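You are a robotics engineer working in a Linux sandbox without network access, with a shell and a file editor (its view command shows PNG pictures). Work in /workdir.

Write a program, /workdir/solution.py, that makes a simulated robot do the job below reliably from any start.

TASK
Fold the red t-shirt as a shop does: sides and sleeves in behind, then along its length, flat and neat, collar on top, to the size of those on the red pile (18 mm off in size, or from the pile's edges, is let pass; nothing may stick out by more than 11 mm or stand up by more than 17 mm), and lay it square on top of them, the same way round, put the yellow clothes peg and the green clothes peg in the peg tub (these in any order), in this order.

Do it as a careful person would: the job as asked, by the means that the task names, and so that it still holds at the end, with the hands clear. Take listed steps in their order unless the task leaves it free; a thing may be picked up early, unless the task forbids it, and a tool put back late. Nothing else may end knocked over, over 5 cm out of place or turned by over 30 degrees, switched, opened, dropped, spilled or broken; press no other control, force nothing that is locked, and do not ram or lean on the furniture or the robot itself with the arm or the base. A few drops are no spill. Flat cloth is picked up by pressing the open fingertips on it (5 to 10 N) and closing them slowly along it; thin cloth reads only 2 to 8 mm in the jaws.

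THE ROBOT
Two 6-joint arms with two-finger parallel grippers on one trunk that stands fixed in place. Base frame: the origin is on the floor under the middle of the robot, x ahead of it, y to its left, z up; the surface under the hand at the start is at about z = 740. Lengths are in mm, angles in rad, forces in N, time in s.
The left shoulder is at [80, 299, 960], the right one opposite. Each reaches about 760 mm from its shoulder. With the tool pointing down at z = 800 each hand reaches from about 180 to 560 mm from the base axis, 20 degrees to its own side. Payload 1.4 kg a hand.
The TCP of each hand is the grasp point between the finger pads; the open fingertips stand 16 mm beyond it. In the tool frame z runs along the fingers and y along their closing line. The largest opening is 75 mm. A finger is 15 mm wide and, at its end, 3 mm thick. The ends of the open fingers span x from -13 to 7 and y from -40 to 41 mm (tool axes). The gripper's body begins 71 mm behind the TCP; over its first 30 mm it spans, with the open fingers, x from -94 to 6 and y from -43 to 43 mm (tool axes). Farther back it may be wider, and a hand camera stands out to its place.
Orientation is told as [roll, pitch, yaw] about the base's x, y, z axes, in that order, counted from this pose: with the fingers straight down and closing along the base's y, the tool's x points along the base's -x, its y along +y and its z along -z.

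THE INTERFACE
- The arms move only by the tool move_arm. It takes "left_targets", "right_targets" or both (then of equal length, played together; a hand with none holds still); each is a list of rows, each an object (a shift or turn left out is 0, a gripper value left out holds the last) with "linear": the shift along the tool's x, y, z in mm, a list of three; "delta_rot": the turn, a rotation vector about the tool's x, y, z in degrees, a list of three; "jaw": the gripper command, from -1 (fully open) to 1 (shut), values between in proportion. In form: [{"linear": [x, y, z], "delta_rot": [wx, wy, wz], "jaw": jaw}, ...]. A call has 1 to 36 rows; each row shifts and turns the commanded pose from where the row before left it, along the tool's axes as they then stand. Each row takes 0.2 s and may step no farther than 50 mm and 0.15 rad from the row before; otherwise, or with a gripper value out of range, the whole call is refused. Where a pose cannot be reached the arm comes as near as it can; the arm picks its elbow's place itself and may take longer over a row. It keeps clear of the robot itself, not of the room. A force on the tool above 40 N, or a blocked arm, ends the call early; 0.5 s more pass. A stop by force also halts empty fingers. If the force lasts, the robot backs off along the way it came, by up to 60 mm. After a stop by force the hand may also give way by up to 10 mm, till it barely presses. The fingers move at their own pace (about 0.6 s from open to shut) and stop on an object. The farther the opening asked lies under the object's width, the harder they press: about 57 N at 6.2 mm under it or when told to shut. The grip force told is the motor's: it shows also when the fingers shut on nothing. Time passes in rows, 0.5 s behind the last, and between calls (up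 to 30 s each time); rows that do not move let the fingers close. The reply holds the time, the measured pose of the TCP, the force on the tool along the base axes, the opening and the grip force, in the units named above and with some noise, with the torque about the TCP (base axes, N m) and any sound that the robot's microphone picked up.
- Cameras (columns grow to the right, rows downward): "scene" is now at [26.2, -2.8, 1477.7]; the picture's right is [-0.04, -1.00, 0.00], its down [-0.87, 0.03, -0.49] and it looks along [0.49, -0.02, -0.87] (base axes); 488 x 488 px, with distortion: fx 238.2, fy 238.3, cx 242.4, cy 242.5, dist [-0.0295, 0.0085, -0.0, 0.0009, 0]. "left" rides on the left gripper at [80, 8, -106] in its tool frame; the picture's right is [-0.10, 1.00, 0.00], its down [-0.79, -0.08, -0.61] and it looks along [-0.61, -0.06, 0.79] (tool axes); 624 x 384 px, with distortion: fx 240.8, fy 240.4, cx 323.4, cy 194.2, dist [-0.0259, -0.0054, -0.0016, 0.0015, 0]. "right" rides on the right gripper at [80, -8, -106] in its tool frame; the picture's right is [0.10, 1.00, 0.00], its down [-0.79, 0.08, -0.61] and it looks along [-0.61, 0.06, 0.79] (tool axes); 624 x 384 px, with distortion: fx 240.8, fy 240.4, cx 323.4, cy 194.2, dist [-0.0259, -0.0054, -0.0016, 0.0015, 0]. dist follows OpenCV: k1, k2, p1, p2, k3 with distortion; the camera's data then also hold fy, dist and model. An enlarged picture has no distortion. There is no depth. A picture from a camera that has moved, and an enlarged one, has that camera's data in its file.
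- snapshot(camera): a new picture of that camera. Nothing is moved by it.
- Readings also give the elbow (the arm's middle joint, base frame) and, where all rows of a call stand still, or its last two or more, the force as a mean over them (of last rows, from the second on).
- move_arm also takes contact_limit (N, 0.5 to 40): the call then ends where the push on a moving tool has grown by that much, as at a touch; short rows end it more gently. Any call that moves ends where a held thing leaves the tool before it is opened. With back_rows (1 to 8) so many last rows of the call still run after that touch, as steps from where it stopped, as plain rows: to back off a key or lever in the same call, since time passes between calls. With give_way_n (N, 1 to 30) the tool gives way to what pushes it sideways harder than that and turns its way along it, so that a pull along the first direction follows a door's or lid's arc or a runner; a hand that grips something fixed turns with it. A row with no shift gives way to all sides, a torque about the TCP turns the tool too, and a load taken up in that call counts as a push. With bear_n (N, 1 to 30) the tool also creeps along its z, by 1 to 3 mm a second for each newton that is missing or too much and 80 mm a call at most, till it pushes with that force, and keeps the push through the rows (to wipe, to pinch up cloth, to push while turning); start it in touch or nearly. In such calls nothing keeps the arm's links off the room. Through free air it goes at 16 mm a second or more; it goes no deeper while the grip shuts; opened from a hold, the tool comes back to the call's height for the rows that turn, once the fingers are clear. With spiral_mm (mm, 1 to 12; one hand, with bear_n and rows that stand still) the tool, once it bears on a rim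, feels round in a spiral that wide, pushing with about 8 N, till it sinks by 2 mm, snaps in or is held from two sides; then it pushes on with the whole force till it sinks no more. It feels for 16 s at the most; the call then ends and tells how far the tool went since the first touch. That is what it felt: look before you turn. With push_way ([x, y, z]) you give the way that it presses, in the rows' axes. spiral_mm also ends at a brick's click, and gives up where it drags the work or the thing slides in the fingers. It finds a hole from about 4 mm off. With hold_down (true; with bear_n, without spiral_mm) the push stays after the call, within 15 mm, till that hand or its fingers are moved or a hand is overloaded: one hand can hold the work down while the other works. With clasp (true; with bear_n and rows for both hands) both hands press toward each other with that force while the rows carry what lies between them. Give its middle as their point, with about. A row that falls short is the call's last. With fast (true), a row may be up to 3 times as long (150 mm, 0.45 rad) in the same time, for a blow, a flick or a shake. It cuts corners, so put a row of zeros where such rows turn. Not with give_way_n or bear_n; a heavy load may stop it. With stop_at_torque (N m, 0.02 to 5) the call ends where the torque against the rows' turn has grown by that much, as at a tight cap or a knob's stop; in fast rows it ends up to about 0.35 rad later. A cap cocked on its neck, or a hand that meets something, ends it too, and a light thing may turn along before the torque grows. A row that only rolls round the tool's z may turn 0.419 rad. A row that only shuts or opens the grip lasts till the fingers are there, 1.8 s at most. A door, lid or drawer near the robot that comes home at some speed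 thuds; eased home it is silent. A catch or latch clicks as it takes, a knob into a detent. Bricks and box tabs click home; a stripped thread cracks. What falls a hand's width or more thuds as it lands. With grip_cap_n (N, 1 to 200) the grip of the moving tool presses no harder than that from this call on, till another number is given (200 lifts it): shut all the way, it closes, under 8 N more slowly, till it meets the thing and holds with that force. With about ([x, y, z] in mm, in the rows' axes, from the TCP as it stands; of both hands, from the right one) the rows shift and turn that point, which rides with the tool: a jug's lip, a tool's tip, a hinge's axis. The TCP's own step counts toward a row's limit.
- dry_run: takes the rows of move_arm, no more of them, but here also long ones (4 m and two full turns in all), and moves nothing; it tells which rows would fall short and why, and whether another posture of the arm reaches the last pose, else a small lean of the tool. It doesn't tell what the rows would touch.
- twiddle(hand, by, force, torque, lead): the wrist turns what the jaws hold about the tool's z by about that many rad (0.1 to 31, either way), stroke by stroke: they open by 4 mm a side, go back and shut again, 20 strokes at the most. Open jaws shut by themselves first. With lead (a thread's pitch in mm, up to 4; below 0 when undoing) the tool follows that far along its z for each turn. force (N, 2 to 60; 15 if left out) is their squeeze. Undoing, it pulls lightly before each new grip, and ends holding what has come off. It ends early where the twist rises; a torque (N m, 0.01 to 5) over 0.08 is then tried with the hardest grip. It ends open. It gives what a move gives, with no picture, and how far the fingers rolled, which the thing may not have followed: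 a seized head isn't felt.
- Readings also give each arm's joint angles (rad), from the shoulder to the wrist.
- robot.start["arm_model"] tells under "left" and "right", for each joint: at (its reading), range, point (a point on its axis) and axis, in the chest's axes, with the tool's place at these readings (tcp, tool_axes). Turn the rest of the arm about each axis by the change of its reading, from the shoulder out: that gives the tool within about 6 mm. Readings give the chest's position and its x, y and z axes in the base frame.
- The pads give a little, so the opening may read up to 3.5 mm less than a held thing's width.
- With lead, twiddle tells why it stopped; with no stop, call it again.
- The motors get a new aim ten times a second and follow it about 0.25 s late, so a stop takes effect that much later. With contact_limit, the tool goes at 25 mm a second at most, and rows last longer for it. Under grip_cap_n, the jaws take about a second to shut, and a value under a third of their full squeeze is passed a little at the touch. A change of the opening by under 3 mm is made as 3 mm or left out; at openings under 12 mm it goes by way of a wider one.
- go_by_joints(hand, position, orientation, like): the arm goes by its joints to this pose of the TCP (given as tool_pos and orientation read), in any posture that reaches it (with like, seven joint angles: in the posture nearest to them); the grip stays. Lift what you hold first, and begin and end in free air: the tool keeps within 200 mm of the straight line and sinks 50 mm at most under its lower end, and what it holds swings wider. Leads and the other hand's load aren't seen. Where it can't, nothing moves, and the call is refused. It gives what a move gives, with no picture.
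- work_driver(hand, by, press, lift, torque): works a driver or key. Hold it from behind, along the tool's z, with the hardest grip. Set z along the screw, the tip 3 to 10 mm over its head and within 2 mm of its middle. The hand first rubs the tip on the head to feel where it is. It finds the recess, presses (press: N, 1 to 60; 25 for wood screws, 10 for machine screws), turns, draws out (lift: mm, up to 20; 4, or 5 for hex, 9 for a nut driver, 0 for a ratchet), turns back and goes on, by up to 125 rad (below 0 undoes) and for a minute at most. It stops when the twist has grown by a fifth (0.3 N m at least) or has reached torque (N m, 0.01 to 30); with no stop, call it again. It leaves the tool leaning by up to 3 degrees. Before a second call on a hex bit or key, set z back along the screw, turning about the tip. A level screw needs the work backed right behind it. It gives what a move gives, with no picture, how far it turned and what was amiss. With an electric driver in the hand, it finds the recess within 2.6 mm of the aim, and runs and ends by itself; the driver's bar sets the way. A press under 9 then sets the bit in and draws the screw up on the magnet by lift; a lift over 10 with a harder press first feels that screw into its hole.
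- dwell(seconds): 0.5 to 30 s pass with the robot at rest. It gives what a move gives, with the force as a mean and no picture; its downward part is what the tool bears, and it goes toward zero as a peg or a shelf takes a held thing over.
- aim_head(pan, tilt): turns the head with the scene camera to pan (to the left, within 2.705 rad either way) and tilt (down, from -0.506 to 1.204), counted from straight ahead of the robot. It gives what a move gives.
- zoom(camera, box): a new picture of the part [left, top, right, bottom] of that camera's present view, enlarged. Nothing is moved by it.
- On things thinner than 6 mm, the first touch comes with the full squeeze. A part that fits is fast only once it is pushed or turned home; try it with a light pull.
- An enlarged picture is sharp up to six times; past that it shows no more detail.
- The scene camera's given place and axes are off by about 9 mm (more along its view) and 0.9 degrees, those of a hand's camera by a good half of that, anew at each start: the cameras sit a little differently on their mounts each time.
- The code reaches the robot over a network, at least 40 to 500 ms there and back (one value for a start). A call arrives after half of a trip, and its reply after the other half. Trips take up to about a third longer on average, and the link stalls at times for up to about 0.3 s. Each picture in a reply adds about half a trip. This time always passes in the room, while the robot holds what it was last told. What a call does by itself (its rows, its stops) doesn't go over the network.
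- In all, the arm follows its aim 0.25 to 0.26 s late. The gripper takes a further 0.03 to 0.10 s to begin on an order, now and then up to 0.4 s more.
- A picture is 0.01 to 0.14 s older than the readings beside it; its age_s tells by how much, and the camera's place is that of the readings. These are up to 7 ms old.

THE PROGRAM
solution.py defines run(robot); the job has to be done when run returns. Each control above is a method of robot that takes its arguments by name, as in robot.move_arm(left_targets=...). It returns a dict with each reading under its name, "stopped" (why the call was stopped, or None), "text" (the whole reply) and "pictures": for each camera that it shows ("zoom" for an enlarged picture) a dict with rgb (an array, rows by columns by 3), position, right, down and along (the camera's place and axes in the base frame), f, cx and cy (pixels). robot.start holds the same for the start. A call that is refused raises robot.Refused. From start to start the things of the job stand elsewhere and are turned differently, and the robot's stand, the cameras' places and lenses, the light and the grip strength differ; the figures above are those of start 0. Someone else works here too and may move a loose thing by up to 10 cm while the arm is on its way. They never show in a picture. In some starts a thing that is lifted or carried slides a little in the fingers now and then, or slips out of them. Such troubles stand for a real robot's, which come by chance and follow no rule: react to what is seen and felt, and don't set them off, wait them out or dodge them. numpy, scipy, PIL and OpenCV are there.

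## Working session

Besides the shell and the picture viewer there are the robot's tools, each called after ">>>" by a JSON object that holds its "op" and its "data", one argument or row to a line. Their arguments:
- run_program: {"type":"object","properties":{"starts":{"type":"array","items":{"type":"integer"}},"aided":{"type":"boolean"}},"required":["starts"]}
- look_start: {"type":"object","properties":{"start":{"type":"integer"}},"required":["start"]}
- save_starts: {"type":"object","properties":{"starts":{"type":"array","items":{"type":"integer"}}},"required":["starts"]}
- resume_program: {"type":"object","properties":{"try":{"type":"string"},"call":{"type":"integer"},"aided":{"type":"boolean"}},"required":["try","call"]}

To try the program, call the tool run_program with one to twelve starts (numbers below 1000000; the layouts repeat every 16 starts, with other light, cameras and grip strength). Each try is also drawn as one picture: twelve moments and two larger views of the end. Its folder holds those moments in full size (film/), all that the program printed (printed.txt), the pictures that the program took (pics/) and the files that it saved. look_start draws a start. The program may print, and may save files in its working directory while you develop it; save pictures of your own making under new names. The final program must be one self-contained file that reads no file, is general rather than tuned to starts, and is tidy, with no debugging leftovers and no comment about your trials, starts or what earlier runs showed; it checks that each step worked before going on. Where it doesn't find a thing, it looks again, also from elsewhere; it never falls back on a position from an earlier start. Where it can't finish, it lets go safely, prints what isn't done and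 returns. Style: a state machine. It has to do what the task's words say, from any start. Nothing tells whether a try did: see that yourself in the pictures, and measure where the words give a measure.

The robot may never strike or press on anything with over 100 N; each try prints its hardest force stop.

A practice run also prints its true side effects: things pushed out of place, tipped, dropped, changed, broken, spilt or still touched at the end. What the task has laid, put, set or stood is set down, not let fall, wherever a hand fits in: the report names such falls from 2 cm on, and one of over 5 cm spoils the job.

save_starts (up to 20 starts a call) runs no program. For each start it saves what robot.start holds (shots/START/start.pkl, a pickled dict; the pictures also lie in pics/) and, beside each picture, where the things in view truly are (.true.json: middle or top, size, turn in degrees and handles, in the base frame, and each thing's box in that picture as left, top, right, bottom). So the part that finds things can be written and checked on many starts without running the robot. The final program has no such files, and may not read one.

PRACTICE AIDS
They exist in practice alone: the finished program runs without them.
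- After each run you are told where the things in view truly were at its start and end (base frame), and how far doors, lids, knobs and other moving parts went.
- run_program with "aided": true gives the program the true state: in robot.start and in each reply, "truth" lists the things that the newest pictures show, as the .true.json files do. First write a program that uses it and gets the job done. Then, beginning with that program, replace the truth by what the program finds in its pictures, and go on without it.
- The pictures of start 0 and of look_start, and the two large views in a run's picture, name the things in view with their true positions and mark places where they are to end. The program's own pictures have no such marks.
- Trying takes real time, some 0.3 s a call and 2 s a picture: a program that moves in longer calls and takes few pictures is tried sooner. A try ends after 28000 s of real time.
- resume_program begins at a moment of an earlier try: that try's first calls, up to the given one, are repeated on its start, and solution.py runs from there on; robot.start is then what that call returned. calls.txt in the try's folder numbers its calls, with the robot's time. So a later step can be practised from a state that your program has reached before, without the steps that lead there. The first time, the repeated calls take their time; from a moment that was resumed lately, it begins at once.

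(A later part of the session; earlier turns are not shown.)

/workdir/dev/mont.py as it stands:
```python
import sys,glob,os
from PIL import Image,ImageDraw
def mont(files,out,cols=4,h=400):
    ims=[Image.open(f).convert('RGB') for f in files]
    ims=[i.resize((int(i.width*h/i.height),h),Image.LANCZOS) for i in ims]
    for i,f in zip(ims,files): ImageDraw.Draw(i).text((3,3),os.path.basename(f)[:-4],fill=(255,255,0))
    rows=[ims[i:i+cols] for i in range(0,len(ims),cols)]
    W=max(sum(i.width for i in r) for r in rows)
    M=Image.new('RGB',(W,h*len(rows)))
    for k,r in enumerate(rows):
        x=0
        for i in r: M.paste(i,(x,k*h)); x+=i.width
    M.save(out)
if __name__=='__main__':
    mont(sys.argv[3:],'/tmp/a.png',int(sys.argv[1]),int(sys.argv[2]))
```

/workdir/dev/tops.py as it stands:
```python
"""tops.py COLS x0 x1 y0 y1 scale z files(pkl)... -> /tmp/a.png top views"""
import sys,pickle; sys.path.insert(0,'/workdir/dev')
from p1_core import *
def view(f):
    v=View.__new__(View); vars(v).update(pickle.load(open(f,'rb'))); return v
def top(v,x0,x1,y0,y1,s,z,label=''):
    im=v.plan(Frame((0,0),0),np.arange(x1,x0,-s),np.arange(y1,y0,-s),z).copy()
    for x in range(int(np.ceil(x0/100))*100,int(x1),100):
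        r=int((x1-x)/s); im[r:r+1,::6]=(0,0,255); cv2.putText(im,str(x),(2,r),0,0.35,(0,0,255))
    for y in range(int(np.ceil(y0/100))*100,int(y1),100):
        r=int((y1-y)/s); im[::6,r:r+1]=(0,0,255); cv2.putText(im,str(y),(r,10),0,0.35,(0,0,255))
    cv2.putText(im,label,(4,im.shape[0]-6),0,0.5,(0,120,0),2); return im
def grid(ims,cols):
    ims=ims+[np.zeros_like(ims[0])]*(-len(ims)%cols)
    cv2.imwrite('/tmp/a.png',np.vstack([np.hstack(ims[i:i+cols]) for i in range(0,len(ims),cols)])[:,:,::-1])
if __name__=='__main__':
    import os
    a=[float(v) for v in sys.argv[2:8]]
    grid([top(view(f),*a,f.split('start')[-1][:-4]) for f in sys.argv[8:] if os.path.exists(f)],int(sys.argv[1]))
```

>>> {"op": "run_program", "data": {
  "starts": [0,1,2,3,4,5,6,7,8,9,12,15],
  "aided": true
}}

```text
start 0: the program ran to its end; ended at 201 s after 170 calls; force stops 0; side effects: none; picture: runs/024_start0/film.png
truly, at the start (base frame, mm): red t-shirt middle [457.0, -104.0, 742.0], its own corners (two of the hem, then the upper outer ends) [[197.0, 78.0, 742.0], [197.0, -286.0, 743.0], [584.0, -378.0, 742.0], [584.0, 170.0, 742.0]], the middle of its top edge [681.0, -104.0, 742.0], 100% lying open; yellow clothes peg middle [304.0, 363.0, 748.0], turned 162.0 degrees; tub top [435.0, 290.0, 744.0], turned -90.0 degrees; green clothes peg middle [339.0, 225.0, 748.0], turned -67.0 degrees; peg tub middle [435.0, 290.0, 760.0], turned -90.0 degrees
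truly, at the end (base frame, mm): red t-shirt middle [365.0, -459.0, 775.0], its own corners (two of the hem, then the upper outer ends) [[310.0, -221.0, 745.0], [442.0, -414.0, 745.0], [363.0, -514.0, 782.0], [419.0, -329.0, 744.0]], the middle of its top edge [440.0, -482.0, 782.0], 31% lying open; yellow clothes peg middle [304.0, 363.0, 748.0], turned 162.0 degrees; tub top [435.0, 290.0, 744.0], turned -90.0 degrees; green clothes peg middle [339.0, 225.0, 748.0], turned -67.0 degrees; peg tub middle [435.0, 290.0, 760.0], turned -90.0 degrees
t 200.5

start 1: the program ran to its end; ended at 207 s after 160 calls; force stops 0; side effects: none; picture: runs/024_start1/film.png
truly, at the start (base frame, mm): red t-shirt middle [448.0, -185.0, 742.0], its own corners (two of the hem, then the upper outer ends) [[186.0, -6.0, 742.0], [191.0, -371.0, 743.0], [578.0, -458.0, 742.0], [571.0, 91.0, 742.0]], the middle of its top edge [672.0, -182.0, 742.0], 100% lying open; yellow clothes peg middle [345.0, 145.0, 748.0], turned -109.0 degrees; tub top [435.0, 190.0, 744.0], turned -90.0 degrees; green clothes peg middle [238.0, 128.0, 748.0], turned 124.0 degrees; peg tub middle [435.0, 190.0, 760.0], turned -90.0 degrees
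truly, at the end (base frame, mm): red t-shirt middle [343.0, -517.0, 775.0], its own corners (two of the hem, then the upper outer ends) [[329.0, -312.0, 747.0], [407.0, -438.0, 741.0], [417.0, -603.0, 782.0], [372.0, -375.0, 751.0]], the middle of its top edge [464.0, -551.0, 783.0], 36% lying open; yellow clothes peg middle [345.0, 145.0, 748.0], turned -109.0 degrees; tub top [435.0, 190.0, 744.0], turned -90.0 degrees; green clothes peg middle [238.0, 128.0, 748.0], turned 124.0 degrees; peg tub middle [435.0, 190.0, 760.0], turned -90.0 degrees
t 206.5

start 2: the program ran to its end; ended at 250 s after 165 calls; force stops 0; side effects: none; picture: runs/024_start2/film.png
truly, at the start (base frame, mm): red t-shirt middle [507.0, -250.0, 742.0], its own corners (two of the hem, then the upper outer ends) [[242.0, -75.0, 742.0], [253.0, -439.0, 743.0], [641.0, -521.0, 742.0], [626.0, 28.0, 742.0]], the middle of its top edge [731.0, -244.0, 742.0], 100% lying open; yellow clothes peg middle [382.0, 193.0, 748.0], turned 110.0 degrees; tub top [485.0, 140.0, 744.0], turned -90.0 degrees; green clothes peg middle [364.0, -13.0, 748.0], turned -179.0 degrees; peg tub middle [485.0, 140.0, 760.0], turned -90.0 degrees
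truly, at the end (base frame, mm): red t-shirt middle [469.0, -666.0, 791.0], its own corners (two of the hem, then the upper outer ends) [[485.0, -610.0, 741.0], [470.0, -710.0, 785.0], [504.0, -707.0, 793.0], [525.0, -700.0, 802.0]], the middle of its top edge [536.0, -667.0, 786.0], 21% lying open; yellow clothes peg middle [382.0, 193.0, 748.0], turned 110.0 degrees; tub top [485.0, 140.0, 744.0], turned -90.0 degrees; green clothes peg middle [364.0, -13.0, 748.0], turned -180.0 degrees; peg tub middle [485.0, 140.0, 760.0], turned -90.0 degrees
t 249.1

start 3: the program ran to its end; ended at 193 s after 165 calls; force stops 0; side effects: none; picture: runs/024_start3/film.png
truly, at the start (base frame, mm): red t-shirt middle [494.0, -245.0, 742.0], its own corners (two of the hem, then the upper outer ends) [[234.0, -63.0, 742.0], [234.0, -427.0, 743.0], [621.0, -520.0, 743.0], [621.0, 29.0, 743.0]], the middle of its top edge [718.0, -245.0, 742.0], 100% lying open; yellow clothes peg middle [335.0, 137.0, 748.0], turned -81.0 degrees; tub top [485.0, 140.0, 744.0], turned -90.0 degrees; green clothes peg middle [342.0, 43.0, 748.0], turned -178.0 degrees; peg tub middle [485.0, 140.0, 760.0], turned -90.0 degrees
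truly, at the end (base frame, mm): red t-shirt middle [411.0, -623.0, 780.0], its own corners (two of the hem, then the upper outer ends) [[516.0, -502.0, 751.0], [460.0, -707.0, 783.0], [501.0, -691.0, 789.0], [466.0, -573.0, 788.0]], the middle of its top edge [529.0, -601.0, 786.0], 34% lying open; yellow clothes peg middle [335.0, 137.0, 748.0], turned -81.0 degrees; tub top [485.0, 140.0, 744.0], turned -90.0 degrees; green clothes peg middle [342.0, 43.0, 748.0], turned -178.0 degrees; peg tub middle [485.0, 140.0, 760.0], turned -90.0 degrees
t 192.6

start 4: the program ran to its end; ended at 191 s after 160 calls; force stops 0; side effects: none; picture: runs/024_start4/film.png
truly, at the start (base frame, mm): red t-shirt middle [494.0, -295.0, 742.0], its own corners (two of the hem, then the upper outer ends) [[234.0, -113.0, 742.0], [234.0, -477.0, 743.0], [621.0, -569.0, 743.0], [621.0, -21.0, 743.0]], the middle of its top edge [718.0, -295.0, 742.0], 100% lying open; yellow clothes peg middle [322.0, 144.0, 748.0], turned -77.0 degrees; tub top [485.0, 90.0, 744.0], turned -90.0 degrees; green clothes peg middle [310.0, 54.0, 748.0], turned -146.0 degrees; peg tub middle [485.0, 90.0, 760.0], turned -90.0 degrees
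truly, at the end (base frame, mm): red t-shirt middle [384.0, -658.0, 778.0], its own corners (two of the hem, then the upper outer ends) [[368.0, -468.0, 751.0], [495.0, -587.0, 752.0], [429.0, -700.0, 796.0], [421.0, -553.0, 745.0]], the middle of its top edge [477.0, -680.0, 758.0], 29% lying open; yellow clothes peg middle [322.0, 144.0, 748.0], turned -77.0 degrees; tub top [485.0, 90.0, 744.0], turned -90.0 degrees; green clothes peg middle [310.0, 54.0, 748.0], turned -146.0 degrees; peg tub middle [485.0, 90.0, 760.0], turned -90.0 degrees
t 190.5

start 5: the program ran to its end; ended at 211 s after 165 calls; force stops 0; side effects: none; picture: runs/024_start5/film.png
truly, at the start (base frame, mm): red t-shirt middle [524.0, -289.0, 742.0], its own corners (two of the hem, then the upper outer ends) [[270.0, -99.0, 742.0], [259.0, -464.0, 743.0], [642.0, -567.0, 743.0], [659.0, -19.0, 742.0]], the middle of its top edge [748.0, -296.0, 742.0], 100% lying open; yellow clothes peg middle [337.0, 168.0, 748.0], turned -113.0 degrees; tub top [535.0, 90.0, 744.0], turned -90.0 degrees; green clothes peg middle [391.0, 12.0, 748.0], turned 108.0 degrees; peg tub middle [535.0, 90.0, 760.0], turned -90.0 degrees
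truly, at the end (base frame, mm): red t-shirt middle [488.0, -675.0, 785.0], its own corners (two of the hem, then the upper outer ends) [[588.0, -669.0, 742.0], [518.0, -780.0, 787.0], [552.0, -678.0, 789.0], [544.0, -714.0, 794.0]], the middle of its top edge [551.0, -757.0, 760.0], 25% lying open; yellow clothes peg middle [337.0, 168.0, 748.0], turned -113.0 degrees; tub top [535.0, 90.0, 744.0], turned -90.0 degrees; green clothes peg middle [391.0, 12.0, 748.0], turned 108.0 degrees; peg tub middle [535.0, 90.0, 760.0], turned -90.0 degrees
t 210.2

start 6: the program ran to its end; ended at 229 s after 160 calls; force stops 0; side effects: none; picture: runs/024_start6/film.png
truly, at the start (base frame, mm): red t-shirt middle [444.0, -245.0, 742.0], its own corners (two of the hem, then the upper outer ends) [[184.0, -63.0, 742.0], [184.0, -427.0, 743.0], [571.0, -520.0, 743.0], [571.0, 29.0, 743.0]], the middle of its top edge [668.0, -245.0, 742.0], 100% lying open; yellow clothes peg middle [217.0, 217.0, 748.0], turned -1.0 degrees; tub top [435.0, 140.0, 744.0], turned -90.0 degrees; green clothes peg middle [281.0, 74.0, 748.0], turned 4.0 degrees; peg tub middle [435.0, 140.0, 760.0], turned -90.0 degrees
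truly, at the end (base frame, mm): red t-shirt middle [423.0, -653.0, 782.0], its own corners (two of the hem, then the upper outer ends) [[528.0, -543.0, 757.0], [419.0, -701.0, 783.0], [483.0, -727.0, 782.0], [479.0, -628.0, 804.0]], the middle of its top edge [501.0, -617.0, 782.0], 28% lying open; yellow clothes peg middle [217.0, 217.0, 748.0], turned -1.0 degrees; tub top [435.0, 140.0, 744.0], turned -90.0 degrees; green clothes peg middle [281.0, 74.0, 748.0], turned 4.0 degrees; peg tub middle [435.0, 140.0, 760.0], turned -90.0 degrees
t 228.2

start 7: the program ran to its end; ended at 209 s after 160 calls; force stops 0; side effects: none; picture: runs/024_start7/film.png
truly, at the start (base frame, mm): red t-shirt middle [459.0, -194.0, 742.0], its own corners (two of the hem, then the upper outer ends) [[196.0, -17.0, 742.0], [203.0, -382.0, 743.0], [591.0, -466.0, 743.0], [580.0, 83.0, 742.0]], the middle of its top edge [683.0, -189.0, 742.0], 100% lying open; yellow clothes peg middle [282.0, 242.0, 748.0], turned 173.0 degrees; tub top [435.0, 190.0, 744.0], turned -90.0 degrees; green clothes peg middle [350.0, 44.0, 748.0], turned -141.0 degrees; peg tub middle [435.0, 190.0, 760.0], turned -90.0 degrees
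truly, at the end (base frame, mm): red t-shirt middle [365.0, -581.0, 784.0], its own corners (two of the hem, then the upper outer ends) [[408.0, -548.0, 760.0], [415.0, -633.0, 783.0], [437.0, -589.0, 783.0], [425.0, -596.0, 792.0]], the middle of its top edge [474.0, -625.0, 773.0], 27% lying open; yellow clothes peg middle [282.0, 242.0, 748.0], turned 173.0 degrees; tub top [435.0, 190.0, 744.0], turned -90.0 degrees; green clothes peg middle [350.0, 44.0, 748.0], turned -141.0 degrees; peg tub middle [435.0, 190.0, 760.0], turned -90.0 degrees
t 208.6

start 8: the program ran to its end; ended at 195 s after 170 calls; force stops 0; side effects: none; picture: runs/024_start8/film.png
truly, at the start (base frame, mm): red t-shirt middle [494.0, -95.0, 742.0], its own corners (two of the hem, then the upper outer ends) [[234.0, 87.0, 742.0], [234.0, -277.0, 743.0], [621.0, -370.0, 743.0], [621.0, 179.0, 743.0]], the middle of its top edge [718.0, -95.0, 742.0], 100% lying open; yellow clothes peg middle [362.0, 314.0, 748.0], turned 3.0 degrees; tub top [485.0, 290.0, 744.0], turned -90.0 degrees; green clothes peg middle [265.0, 125.0, 748.0], turned 168.0 degrees; peg tub middle [485.0, 290.0, 760.0], turned -90.0 degrees; folded red t-shirt middle [361.0, -420.0, 771.0], turned -88.0 degrees
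truly, at the end (base frame, mm): red t-shirt middle [364.0, -406.0, 784.0], its own corners (two of the hem, then the upper outer ends) [[447.0, -339.0, 746.0], [364.0, -488.0, 782.0], [407.0, -469.0, 782.0], [408.0, -362.0, 775.0]], the middle of its top edge [394.0, -370.0, 774.0], 26% lying open; yellow clothes peg middle [362.0, 314.0, 748.0], turned 3.0 degrees; green clothes peg middle [265.0, 125.0, 748.0], turned 168.0 degrees; peg tub middle [485.0, 290.0, 760.0], turned -90.0 degrees
t 194.4

start 9: the program ran to its end; ended at 218 s after 170 calls; force stops 0; side effects: none; picture: runs/024_start9/film.png
truly, at the start (base frame, mm): red t-shirt middle [454.0, -89.0, 742.0], its own corners (two of the hem, then the upper outer ends) [[186.0, 82.0, 742.0], [203.0, -283.0, 743.0], [593.0, -357.0, 742.0], [568.0, 191.0, 742.0]], the middle of its top edge [678.0, -79.0, 742.0], 100% lying open; yellow clothes peg middle [219.0, 344.0, 748.0], turned -113.0 degrees; tub top [435.0, 290.0, 744.0], turned -90.0 degrees; green clothes peg middle [264.0, 244.0, 748.0], turned 26.0 degrees; peg tub middle [435.0, 290.0, 760.0], turned -90.0 degrees
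truly, at the end (base frame, mm): red t-shirt middle [311.0, -479.0, 786.0], its own corners (two of the hem, then the upper outer ends) [[362.0, -398.0, 758.0], [397.0, -516.0, 785.0], [362.0, -467.0, 788.0], [370.0, -477.0, 791.0]], the middle of its top edge [423.0, -431.0, 783.0], 27% lying open; yellow clothes peg middle [219.0, 344.0, 748.0], turned -113.0 degrees; green clothes peg middle [264.0, 244.0, 748.0], turned 26.0 degrees; peg tub middle [435.0, 290.0, 760.0], turned -90.0 degrees
t 217.8

start 12: the program ran to its end; ended at 208 s after 170 calls; force stops 0; side effects: none; picture: runs/024_start12/film.png
truly, at the start (base frame, mm): red t-shirt middle [544.0, -195.0, 742.0], its own corners (two of the hem, then the upper outer ends) [[284.0, -13.0, 742.0], [284.0, -377.0, 743.0], [671.0, -470.0, 743.0], [671.0, 79.0, 743.0]], the middle of its top edge [768.0, -195.0, 742.0], 100% lying open; yellow clothes peg middle [299.0, 234.0, 748.0], turned 112.0 degrees; tub top [486.0, 226.0, 744.0], turned 57.0 degrees; green clothes peg middle [440.0, 34.0, 748.0], turned 178.0 degrees; peg tub middle [486.0, 226.0, 760.0], turned 57.0 degrees
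truly, at the end (base frame, mm): red t-shirt middle [601.0, -505.0, 774.0], its own corners (two of the hem, then the upper outer ends) [[509.0, -329.0, 741.0], [613.0, -417.0, 741.0], [657.0, -637.0, 799.0], [697.0, -422.0, 750.0]], the middle of its top edge [681.0, -637.0, 787.0], 34% lying open; yellow clothes peg middle [299.0, 234.0, 748.0], turned 112.0 degrees; tub top [486.0, 226.0, 744.0], turned 57.0 degrees; green clothes peg middle [422.0, 36.0, 748.0], turned 176.0 degrees; peg tub middle [486.0, 226.0, 760.0], turned 57.0 degrees
t 207.6

start 15: the program ran to its end; ended at 209 s after 175 calls; force stops 0; side effects: none; picture: runs/024_start15/film.png
truly, at the start (base frame, mm): red t-shirt middle [515.0, -94.0, 742.0], its own corners (two of the hem, then the upper outer ends) [[259.0, 93.0, 742.0], [252.0, -272.0, 743.0], [637.0, -371.0, 742.0], [647.0, 178.0, 742.0]], the middle of its top edge [739.0, -98.0, 742.0], 100% lying open; yellow clothes peg middle [366.0, 388.0, 748.0], turned -112.0 degrees; tub top [485.0, 290.0, 744.0], turned -90.0 degrees; green clothes peg middle [297.0, 273.0, 748.0], turned 60.0 degrees; peg tub middle [485.0, 290.0, 760.0], turned -90.0 degrees
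truly, at the end (base frame, mm): red t-shirt middle [372.0, -459.0, 780.0], its own corners (two of the hem, then the upper outer ends) [[472.0, -398.0, 746.0], [407.0, -468.0, 776.0], [429.0, -474.0, 789.0], [418.0, -441.0, 771.0]], the middle of its top edge [420.0, -428.0, 758.0], 23% lying open; yellow clothes peg middle [366.0, 388.0, 748.0], turned -112.0 degrees; green clothes peg middle [297.0, 273.0, 748.0], turned 60.0 degrees; peg tub middle [485.0, 290.0, 760.0], turned -90.0 degrees
t 209.2
```

```bash
cd /workdir && S="0 1 2 3 4 5 6 7 8 9 12 15"; for s in $S; do echo -n "$s: "; grep -h "^{\|hem width\|shoulder width\|^widths\|pinch widths\|grip width\|^barred" runs/024_start$s/log.txt | sed -e "s/'//g" -e 's/\([0-9]\.[0-9]\)[0-9]*/\1/g' -e 's/top_u.*//' -e 's/edges.*length/L/' -e 's/hem slope.*//' | cut -c1-100 | tr '\n' ';'; echo; done; python3 dev/tops.py 6 170 740 -300 10 1.15 745 $(for s in $S; do echo runs/024_start$s/r0.pkl; done); cp /tmp/a.png /tmp/b.png; python3 dev/mont.py 4 400 $(for s in $S; do echo runs/024_start$s/d0.jpg; done)
```

```text
0: {mid: (38, 18), roll: (255, 205, 55), grip: (ridge, 50, 22), lift: 100, ;hem width 4.0;shoulder width 2.7;widths [206.  180.8] L 490.7 hem [ 212.8 -142.5] ;pinch widths [2.9, 2.2];grip width 3.8;
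1: {mid: (44, 30), roll: (255, 205, 55), grip: (0.2, 56, 16), lift: 100, ;hem width 3.1;shoulder width 2.6;widths [199.9 207.5] L 483.6 hem [ 209.9 -140.9] ;pinch widths [3.4, 2.9];grip width 4.7;
2: {mid: (54, 22), roll: (248, 180, 45), grip: (ridge, 68, 26), lift: 75, ;hem width 3.1;shoulder width 2.8;widths [202.  184.6] L 490.4 hem [ 211.4 -159.6] ;pinch widths [6.8, 4.7];grip width 11.2;
3: {mid: (38, 18), roll: (248, 262, 140), grip: (0.3, 72, 22), lift: 100, ;hem width 3.0;shoulder width 3.0;widths [209.7 218.2] L 488.5 hem [ 210.3 -137. ] ;pinch widths [7.4, 1.9];grip width 5.2;
4: {mid: (44, 30), roll: (255, 228, 90), grip: (ridge, 50, 22), lift: 140, ;hem width 4.7;shoulder width 3.8;widths [208.6 205.4] L 486.1 hem [ 210.9 -149.6] ;pinch widths [7.0, 6.7];grip width 3.8;
5: {mid: (54, 22), roll: (255, 205, 55), grip: (0.3, 72, 22), lift: 75, ;hem width 2.9;shoulder width 3.0;widths [190.5 190.4] L 484.4 hem [ 232.7 -157.2] ;pinch widths [7.0, 6.2];grip width 7.8;
6: {mid: (44, 30), roll: (248, 262, 140), grip: (ridge, 68, 26), lift: 100, ;hem width 2.7;shoulder width 2.7;widths [204.2 218.2] L 495.4 hem [ 207.2 -139.6] ;pinch widths [7.5, 2.0];grip width 7.0;
7: {mid: (38, 18), roll: (248, 180, 45), grip: (0.2, 56, 16), lift: 75, ;hem width 4.4;shoulder width 2.6;widths [199.5 202.5] L 489.4 hem [ 213.7 -136.5] ;pinch widths [1.9, 1.9];grip width 6.7;
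8: {mid: (38, 18), roll: (255, 205, 55), grip: (ridge, 68, 26), lift: 100, ;hem width 2.7;shoulder width 3.1;widths [210.3 217.3] L 487.3 hem [ 214.7 -123.3] ;pinch widths [2.9, 2.1];grip width 8.4;
9: {mid: (54, 22), roll: (255, 228, 90), grip: (0.2, 56, 16), lift: 140, ;hem width 4.4;shoulder width 3.2;widths [210.4 195. ] L 487.2 hem [235.5 -98.3] ;pinch widths [8.2, 4.9];grip width 6.0;
12: {mid: (44, 30), roll: (248, 180, 45), grip: (0.3, 72, 22), lift: 140, ;hem width 2.9;shoulder width 2.6;widths [197.5 200.8] L 498.4 hem [ 233.9 -137.8] ;pinch widths [7.0, 2.9];grip width 4.7;
15: {mid: (54, 22), roll: (248, 262, 140), grip: (ridge, 50, 22), lift: 75, ;hem width 3.5;shoulder width 3.5;widths [205.1 203.3] L 489.0 hem [ 211.1 -120.3] ;pinch widths [8.3, 3.9];grip width 4.4;
```

View /tmp/b.png

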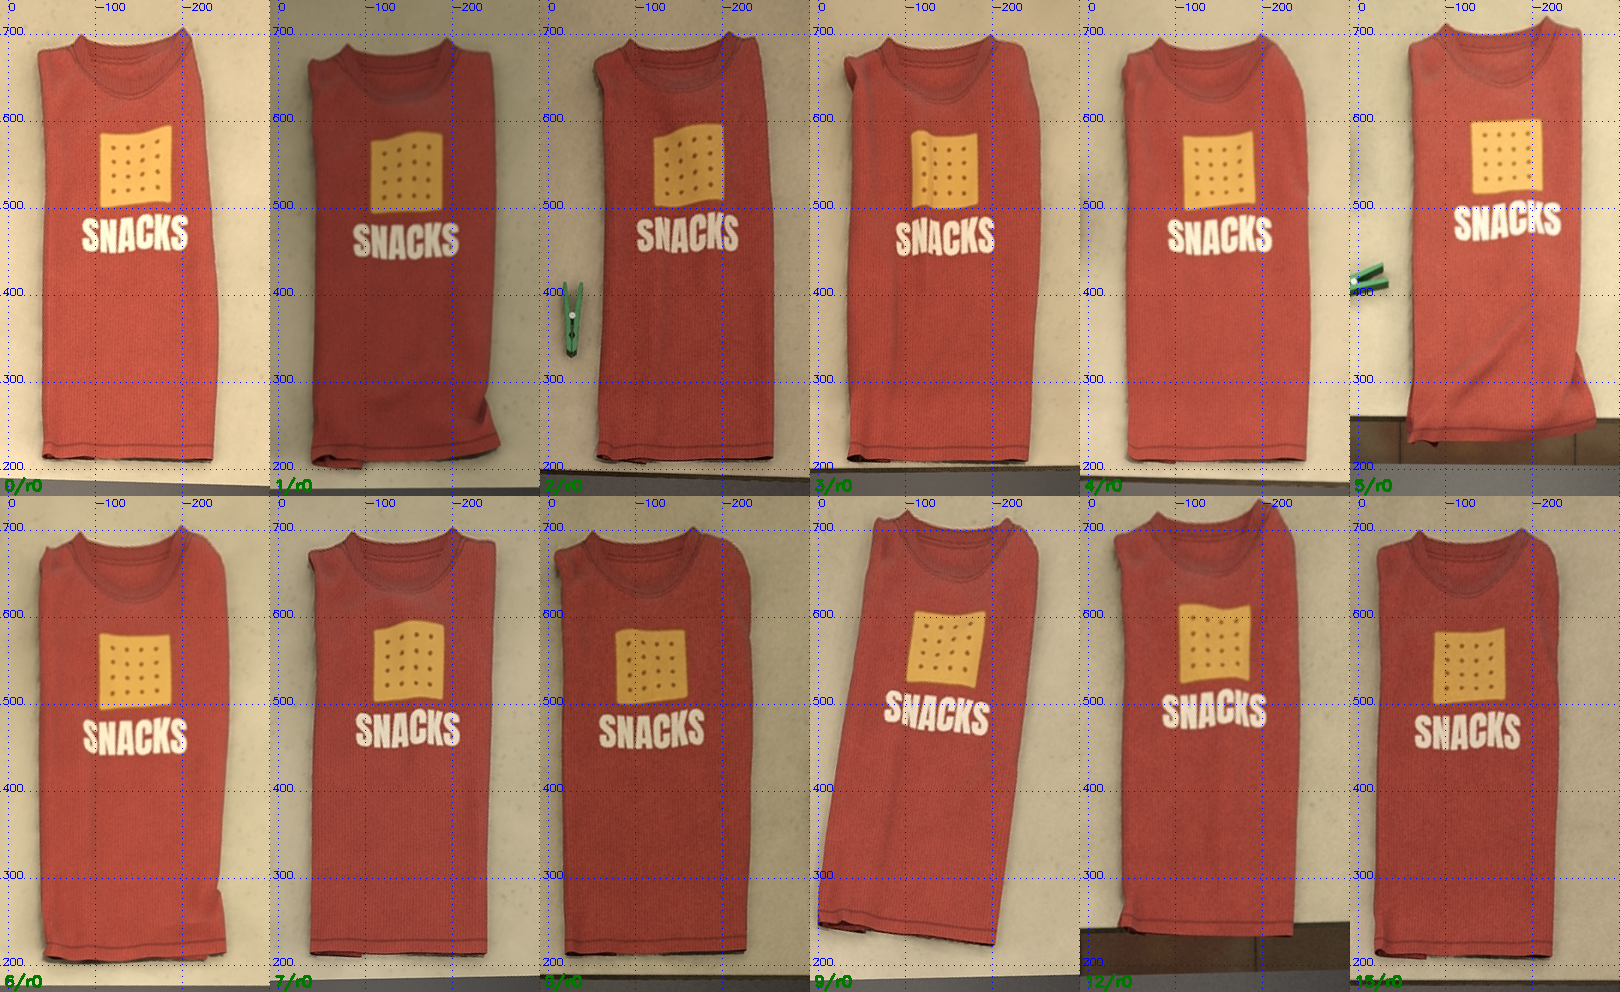

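View /tmp/a.png

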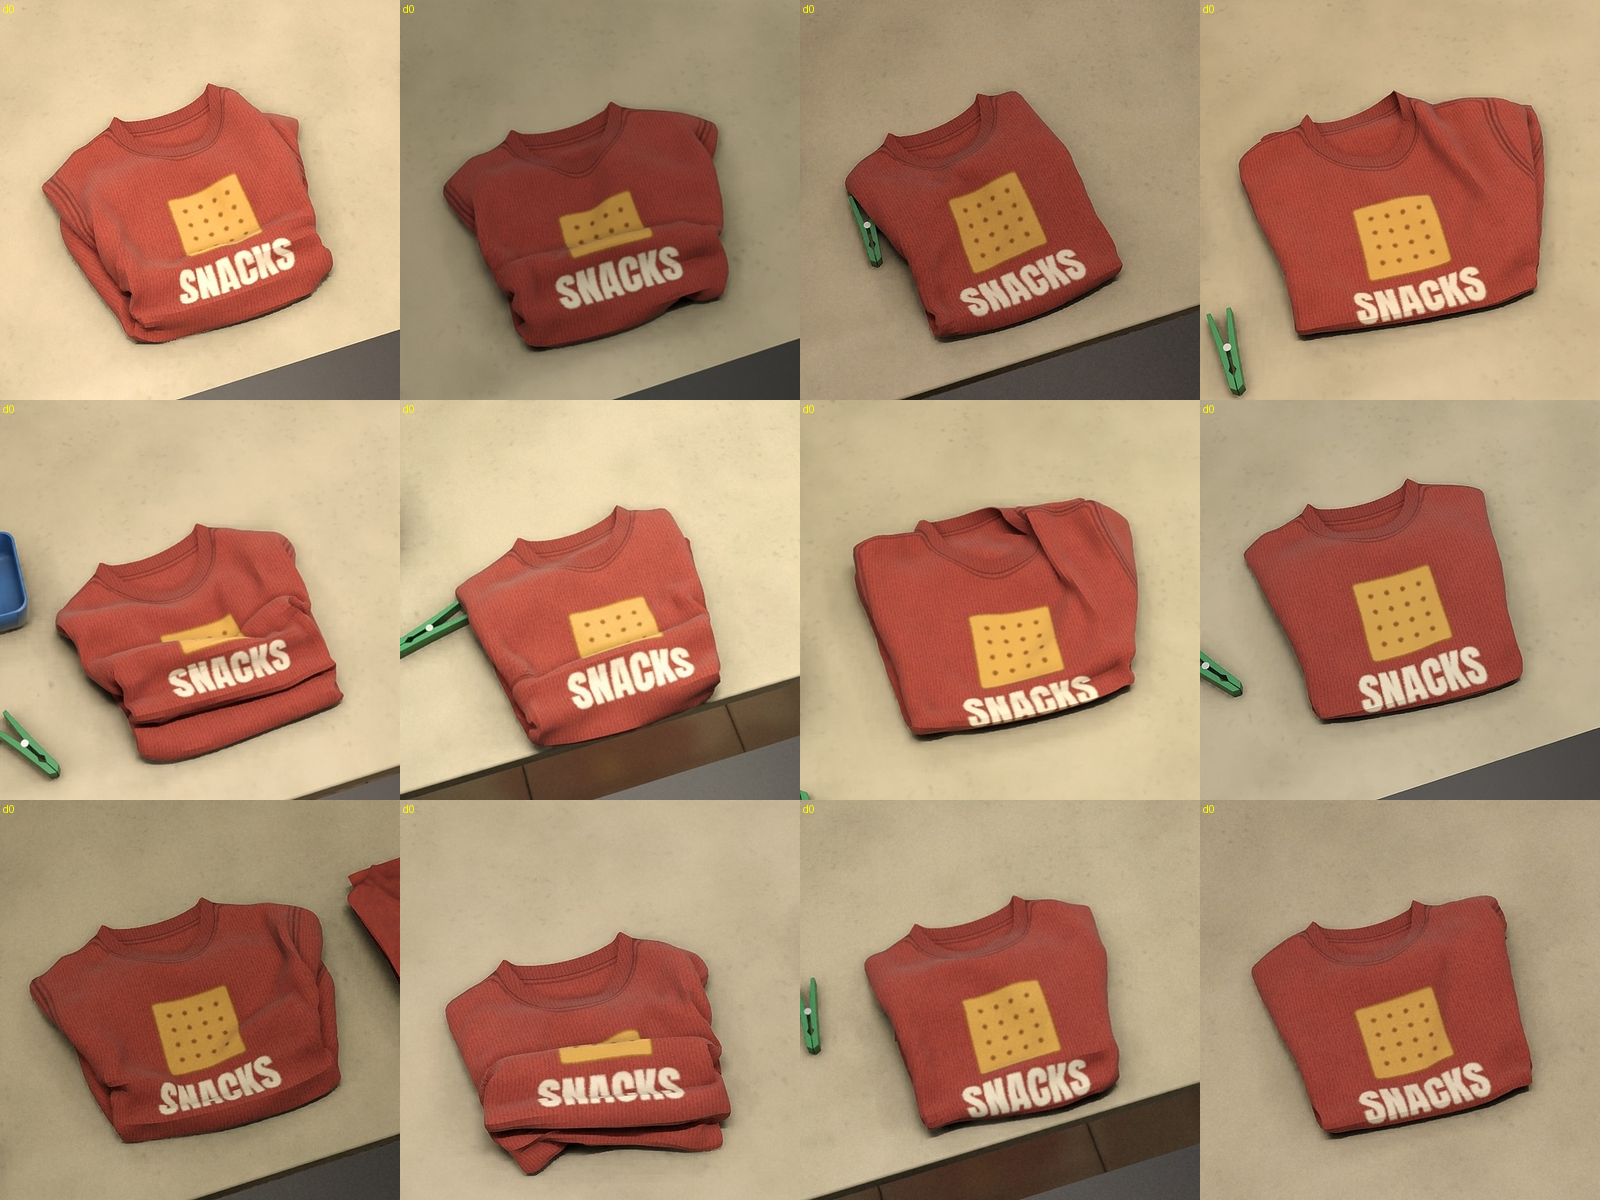

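```bash
cd /workdir && python3 dev/mont.py 6 270 $(for s in 7 2 15; do echo runs/024_start$s/{c2,c3,e1,e2,e3,f1}.jpg; done)  $(for s in 3 12; do echo runs/024_start$s/{c2,c3,e1,e2,e3,f1}.jpg; done); for s in 2 7 12 15; do grep "^packet\|^d0 truth\|^r0 truth" runs/024_start$s/log.txt | sed -e "s/'corners.*'top_z/top_z/" -e 's/\([0-9]\.[0-9]\)[0-9]*/\1/g' -e 's/\.0//g' | cut -c1-220; done
```

```text
r0 truth {'centre': [466, -142, 748], top_z': 767, 'own_corners': [[204, -103, 742], [212, -172, 741], [604, -142, 741], [594, -194, 752]], 'lies_open': 0.5, 'neck': [682, -128, 742]}
d0 truth {'centre': [342, -138, 755], top_z': 784, 'own_corners': [[355, -106, 741], [370, -173, 741], [403, -163, 750], [414, -148, 758]], 'lies_open': 0.2, 'neck': [467, -119, 742]}
packet [ 233.  -166.5] 10.5 width 187.8 slopes [ 2.8 18.  -2.5] edges [  98.  -113.4] size [257.8 230.5]
r0 truth {'centre': [472, -147, 746], top_z': 765, 'own_corners': [[213, -96, 742], [220, -153, 741], [610, -92, 741], [594, -181, 746]], 'lies_open': 0.5, 'neck': [688, -153, 742]}
d0 truth {'centre': [373, -150, 755], top_z': 781, 'own_corners': [[398, -137, 741], [421, -183, 742], [449, -138, 741], [441, -147, 754]], 'lies_open': 0.3, 'neck': [492, -153, 742]}
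packet [ 254.6 -145.6] 0.9 width 189.7 slopes [-8.7 12.7  4. ] edges [ 115.4 -118.5] size [252.5 264.2]
r0 truth {'centre': [488, -144, 747], top_z': 766, 'own_corners': [[238, -55, 740], [236, -154, 736], [599, -121, 741], [613, -198, 751]], 'lies_open': 0.5, 'neck': [706, -151, 742]}
d0 truth {'centre': [369, -149, 756], top_z': 783, 'own_corners': [[367, -62, 741], [375, -175, 741], [434, -158, 741], [425, -168, 767]], 'lies_open': 0.2, 'neck': [486, -152, 742]}
packet [ 304.8 -142.8] -2.5 width 189.5 slopes [-11.9   7.4   0.1] edges [ 119.9 -121.2] size [238.3 249.5]
r0 truth {'centre': [478, -118, 746], top_z': 766, 'own_corners': [[218, -73, 742], [224, -142, 742], [603, -66, 741], [609, -172, 754]], 'lies_open': 0.5, 'neck': [697, -123, 742]}
d0 truth {'centre': [456, -126, 754], top_z': 791, 'own_corners': [[574, -77, 744], [530, -236, 743], [534, -158, 749], [520, -130, 753]], 'lies_open': 0.3, 'neck': [573, -122, 742]}
packet [ 329.  -126.9] -1 width 202.7 slopes [-10.8  10.7   3.7] edges [ 120.2 -119.5] size [252.2 271.8]
```

View /tmp/a.png

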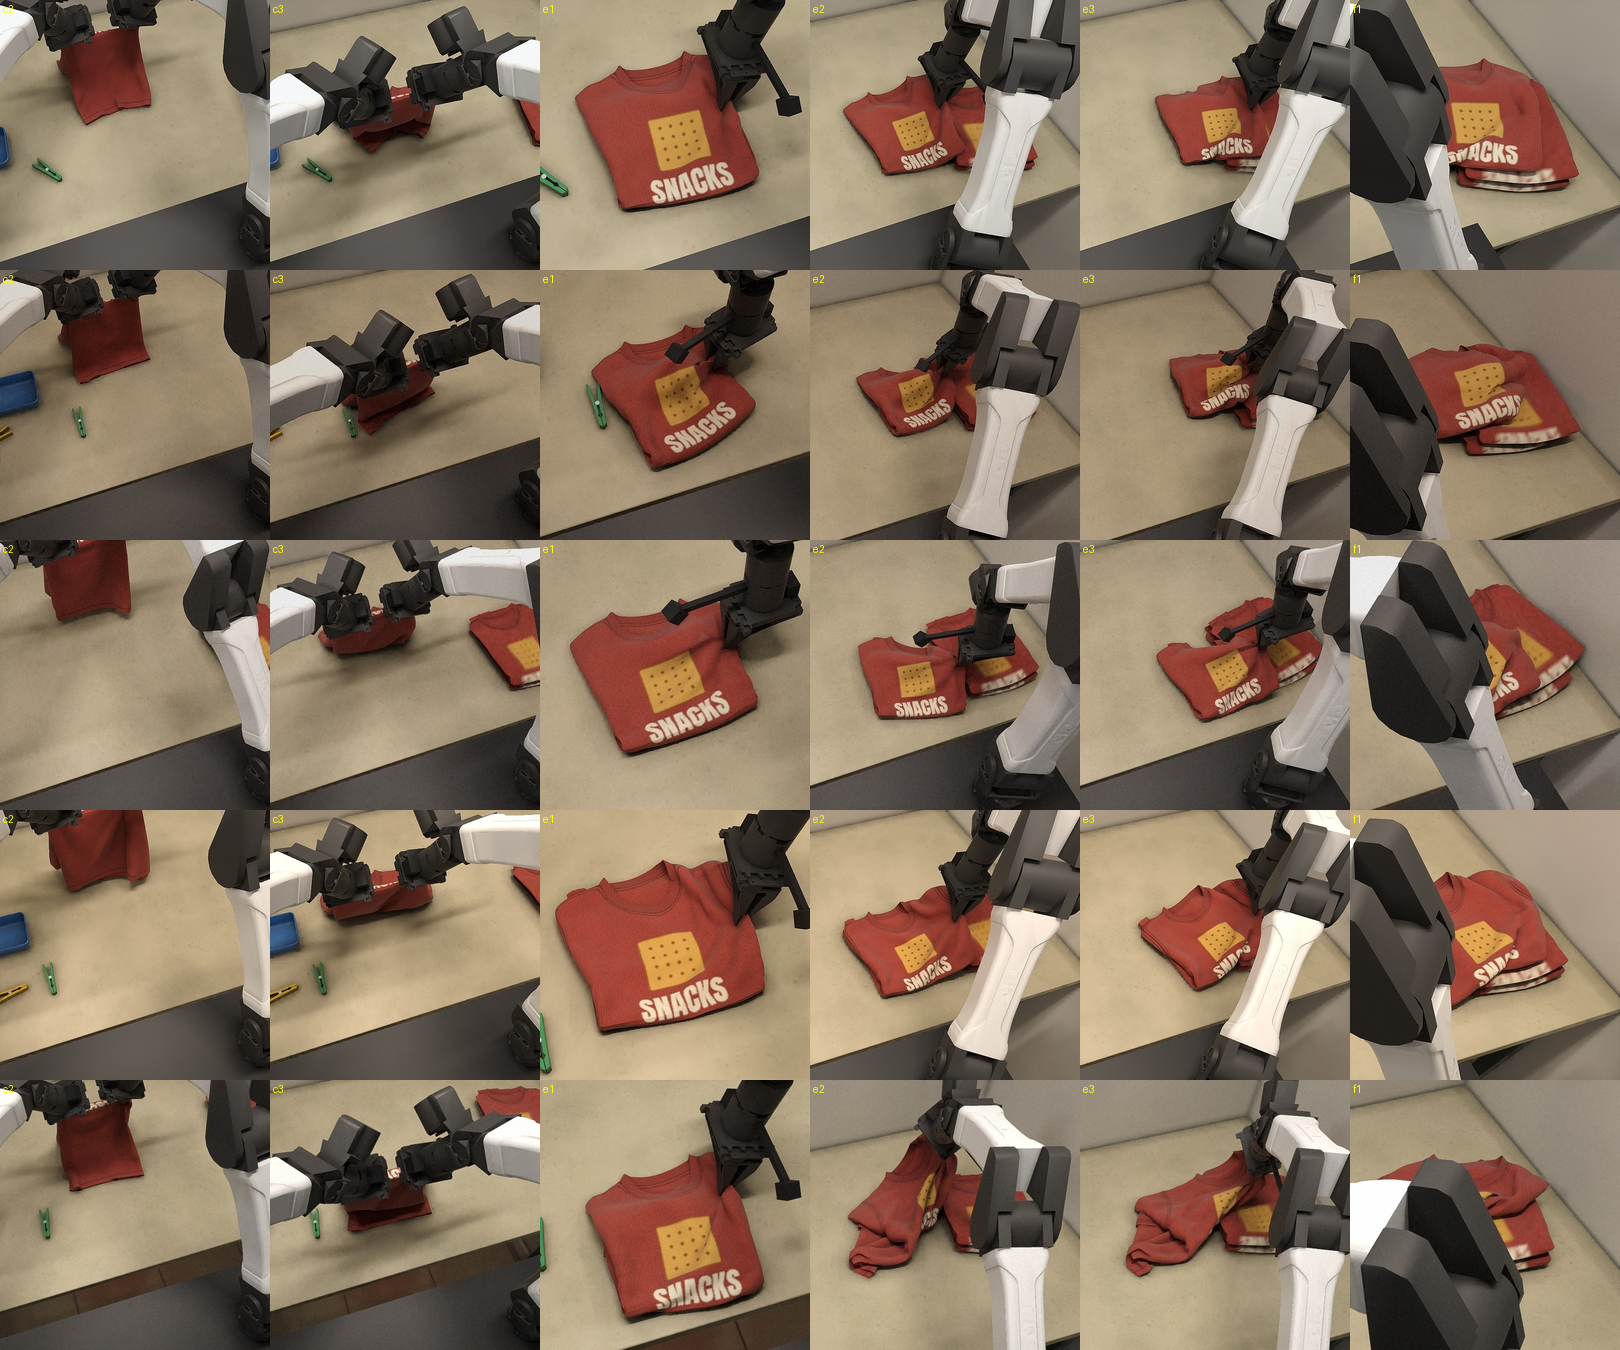

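```bash
cd /workdir
for s in 0 2 3 5 6 7 8 9 15; do echo -n "$s: "; grep -h "^piles" runs/023_start$s/log.txt | sed -e 's/piles//' -e 's/\.0//g' -e 's/, 7[57][01]//g' -e 's/[][(]//g' | tr '\n' '|'; echo; done; python3 dev/mont.py 3 400 runs/024_start15/{e1,e1right}.jpg runs/024_start7/e1.jpg runs/024_start15/{c2left,c2right}.jpg runs/024_start7/f0right.jpg
```

```text
0:  363, -525, -91), 360, -534, -93)| 439, -298, -82), 438, -317, -85)| 439, -298, -82), 438, -317, -85)| 373, -521, -91), 365, -545, -94)|
2:  455, -680, -90), 453, -689, -93)| 431, -343, -92), 430, -365, -93)|
3:  403, -647, -89), 401, -655, -91)| 404, -348, -85), 407, -356, -87)| 404, -348, -85), 407, -356, -87)| 425, -641, -88), 424, -652, -90)|
5:  457, -684, -110), 452, -689, -113)| 416, -402, -106), 426, -461, -110)|
6:  436, -666, -89), 434, -674, -91)| 422, -340, -85), 434, -415, -89)| 422, -340, -85), 434, -415, -89)| 452, -665, -87), 459, -742, -91)|
7:  347, -588, -102), 343, -601, -105)| 428, -330, -86), 430, -347, -89)| 424, -331, -85), 427, -347, -88)| 362, -601, -101), 356, -625, -104)|
8:  361, -420, -88), 359, -427, -91)|
9:  362, -474, -77), 365, -475, -80)| 429, -299, -84), 430, -306, -87)| 429, -299, -84), 430, -306, -87)| 374, -469, -79), 375, -474, -81)|
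15:  383, -491, -86), 384, -497, -89)| 438, -304, -83), 440, -309, -86)|
```

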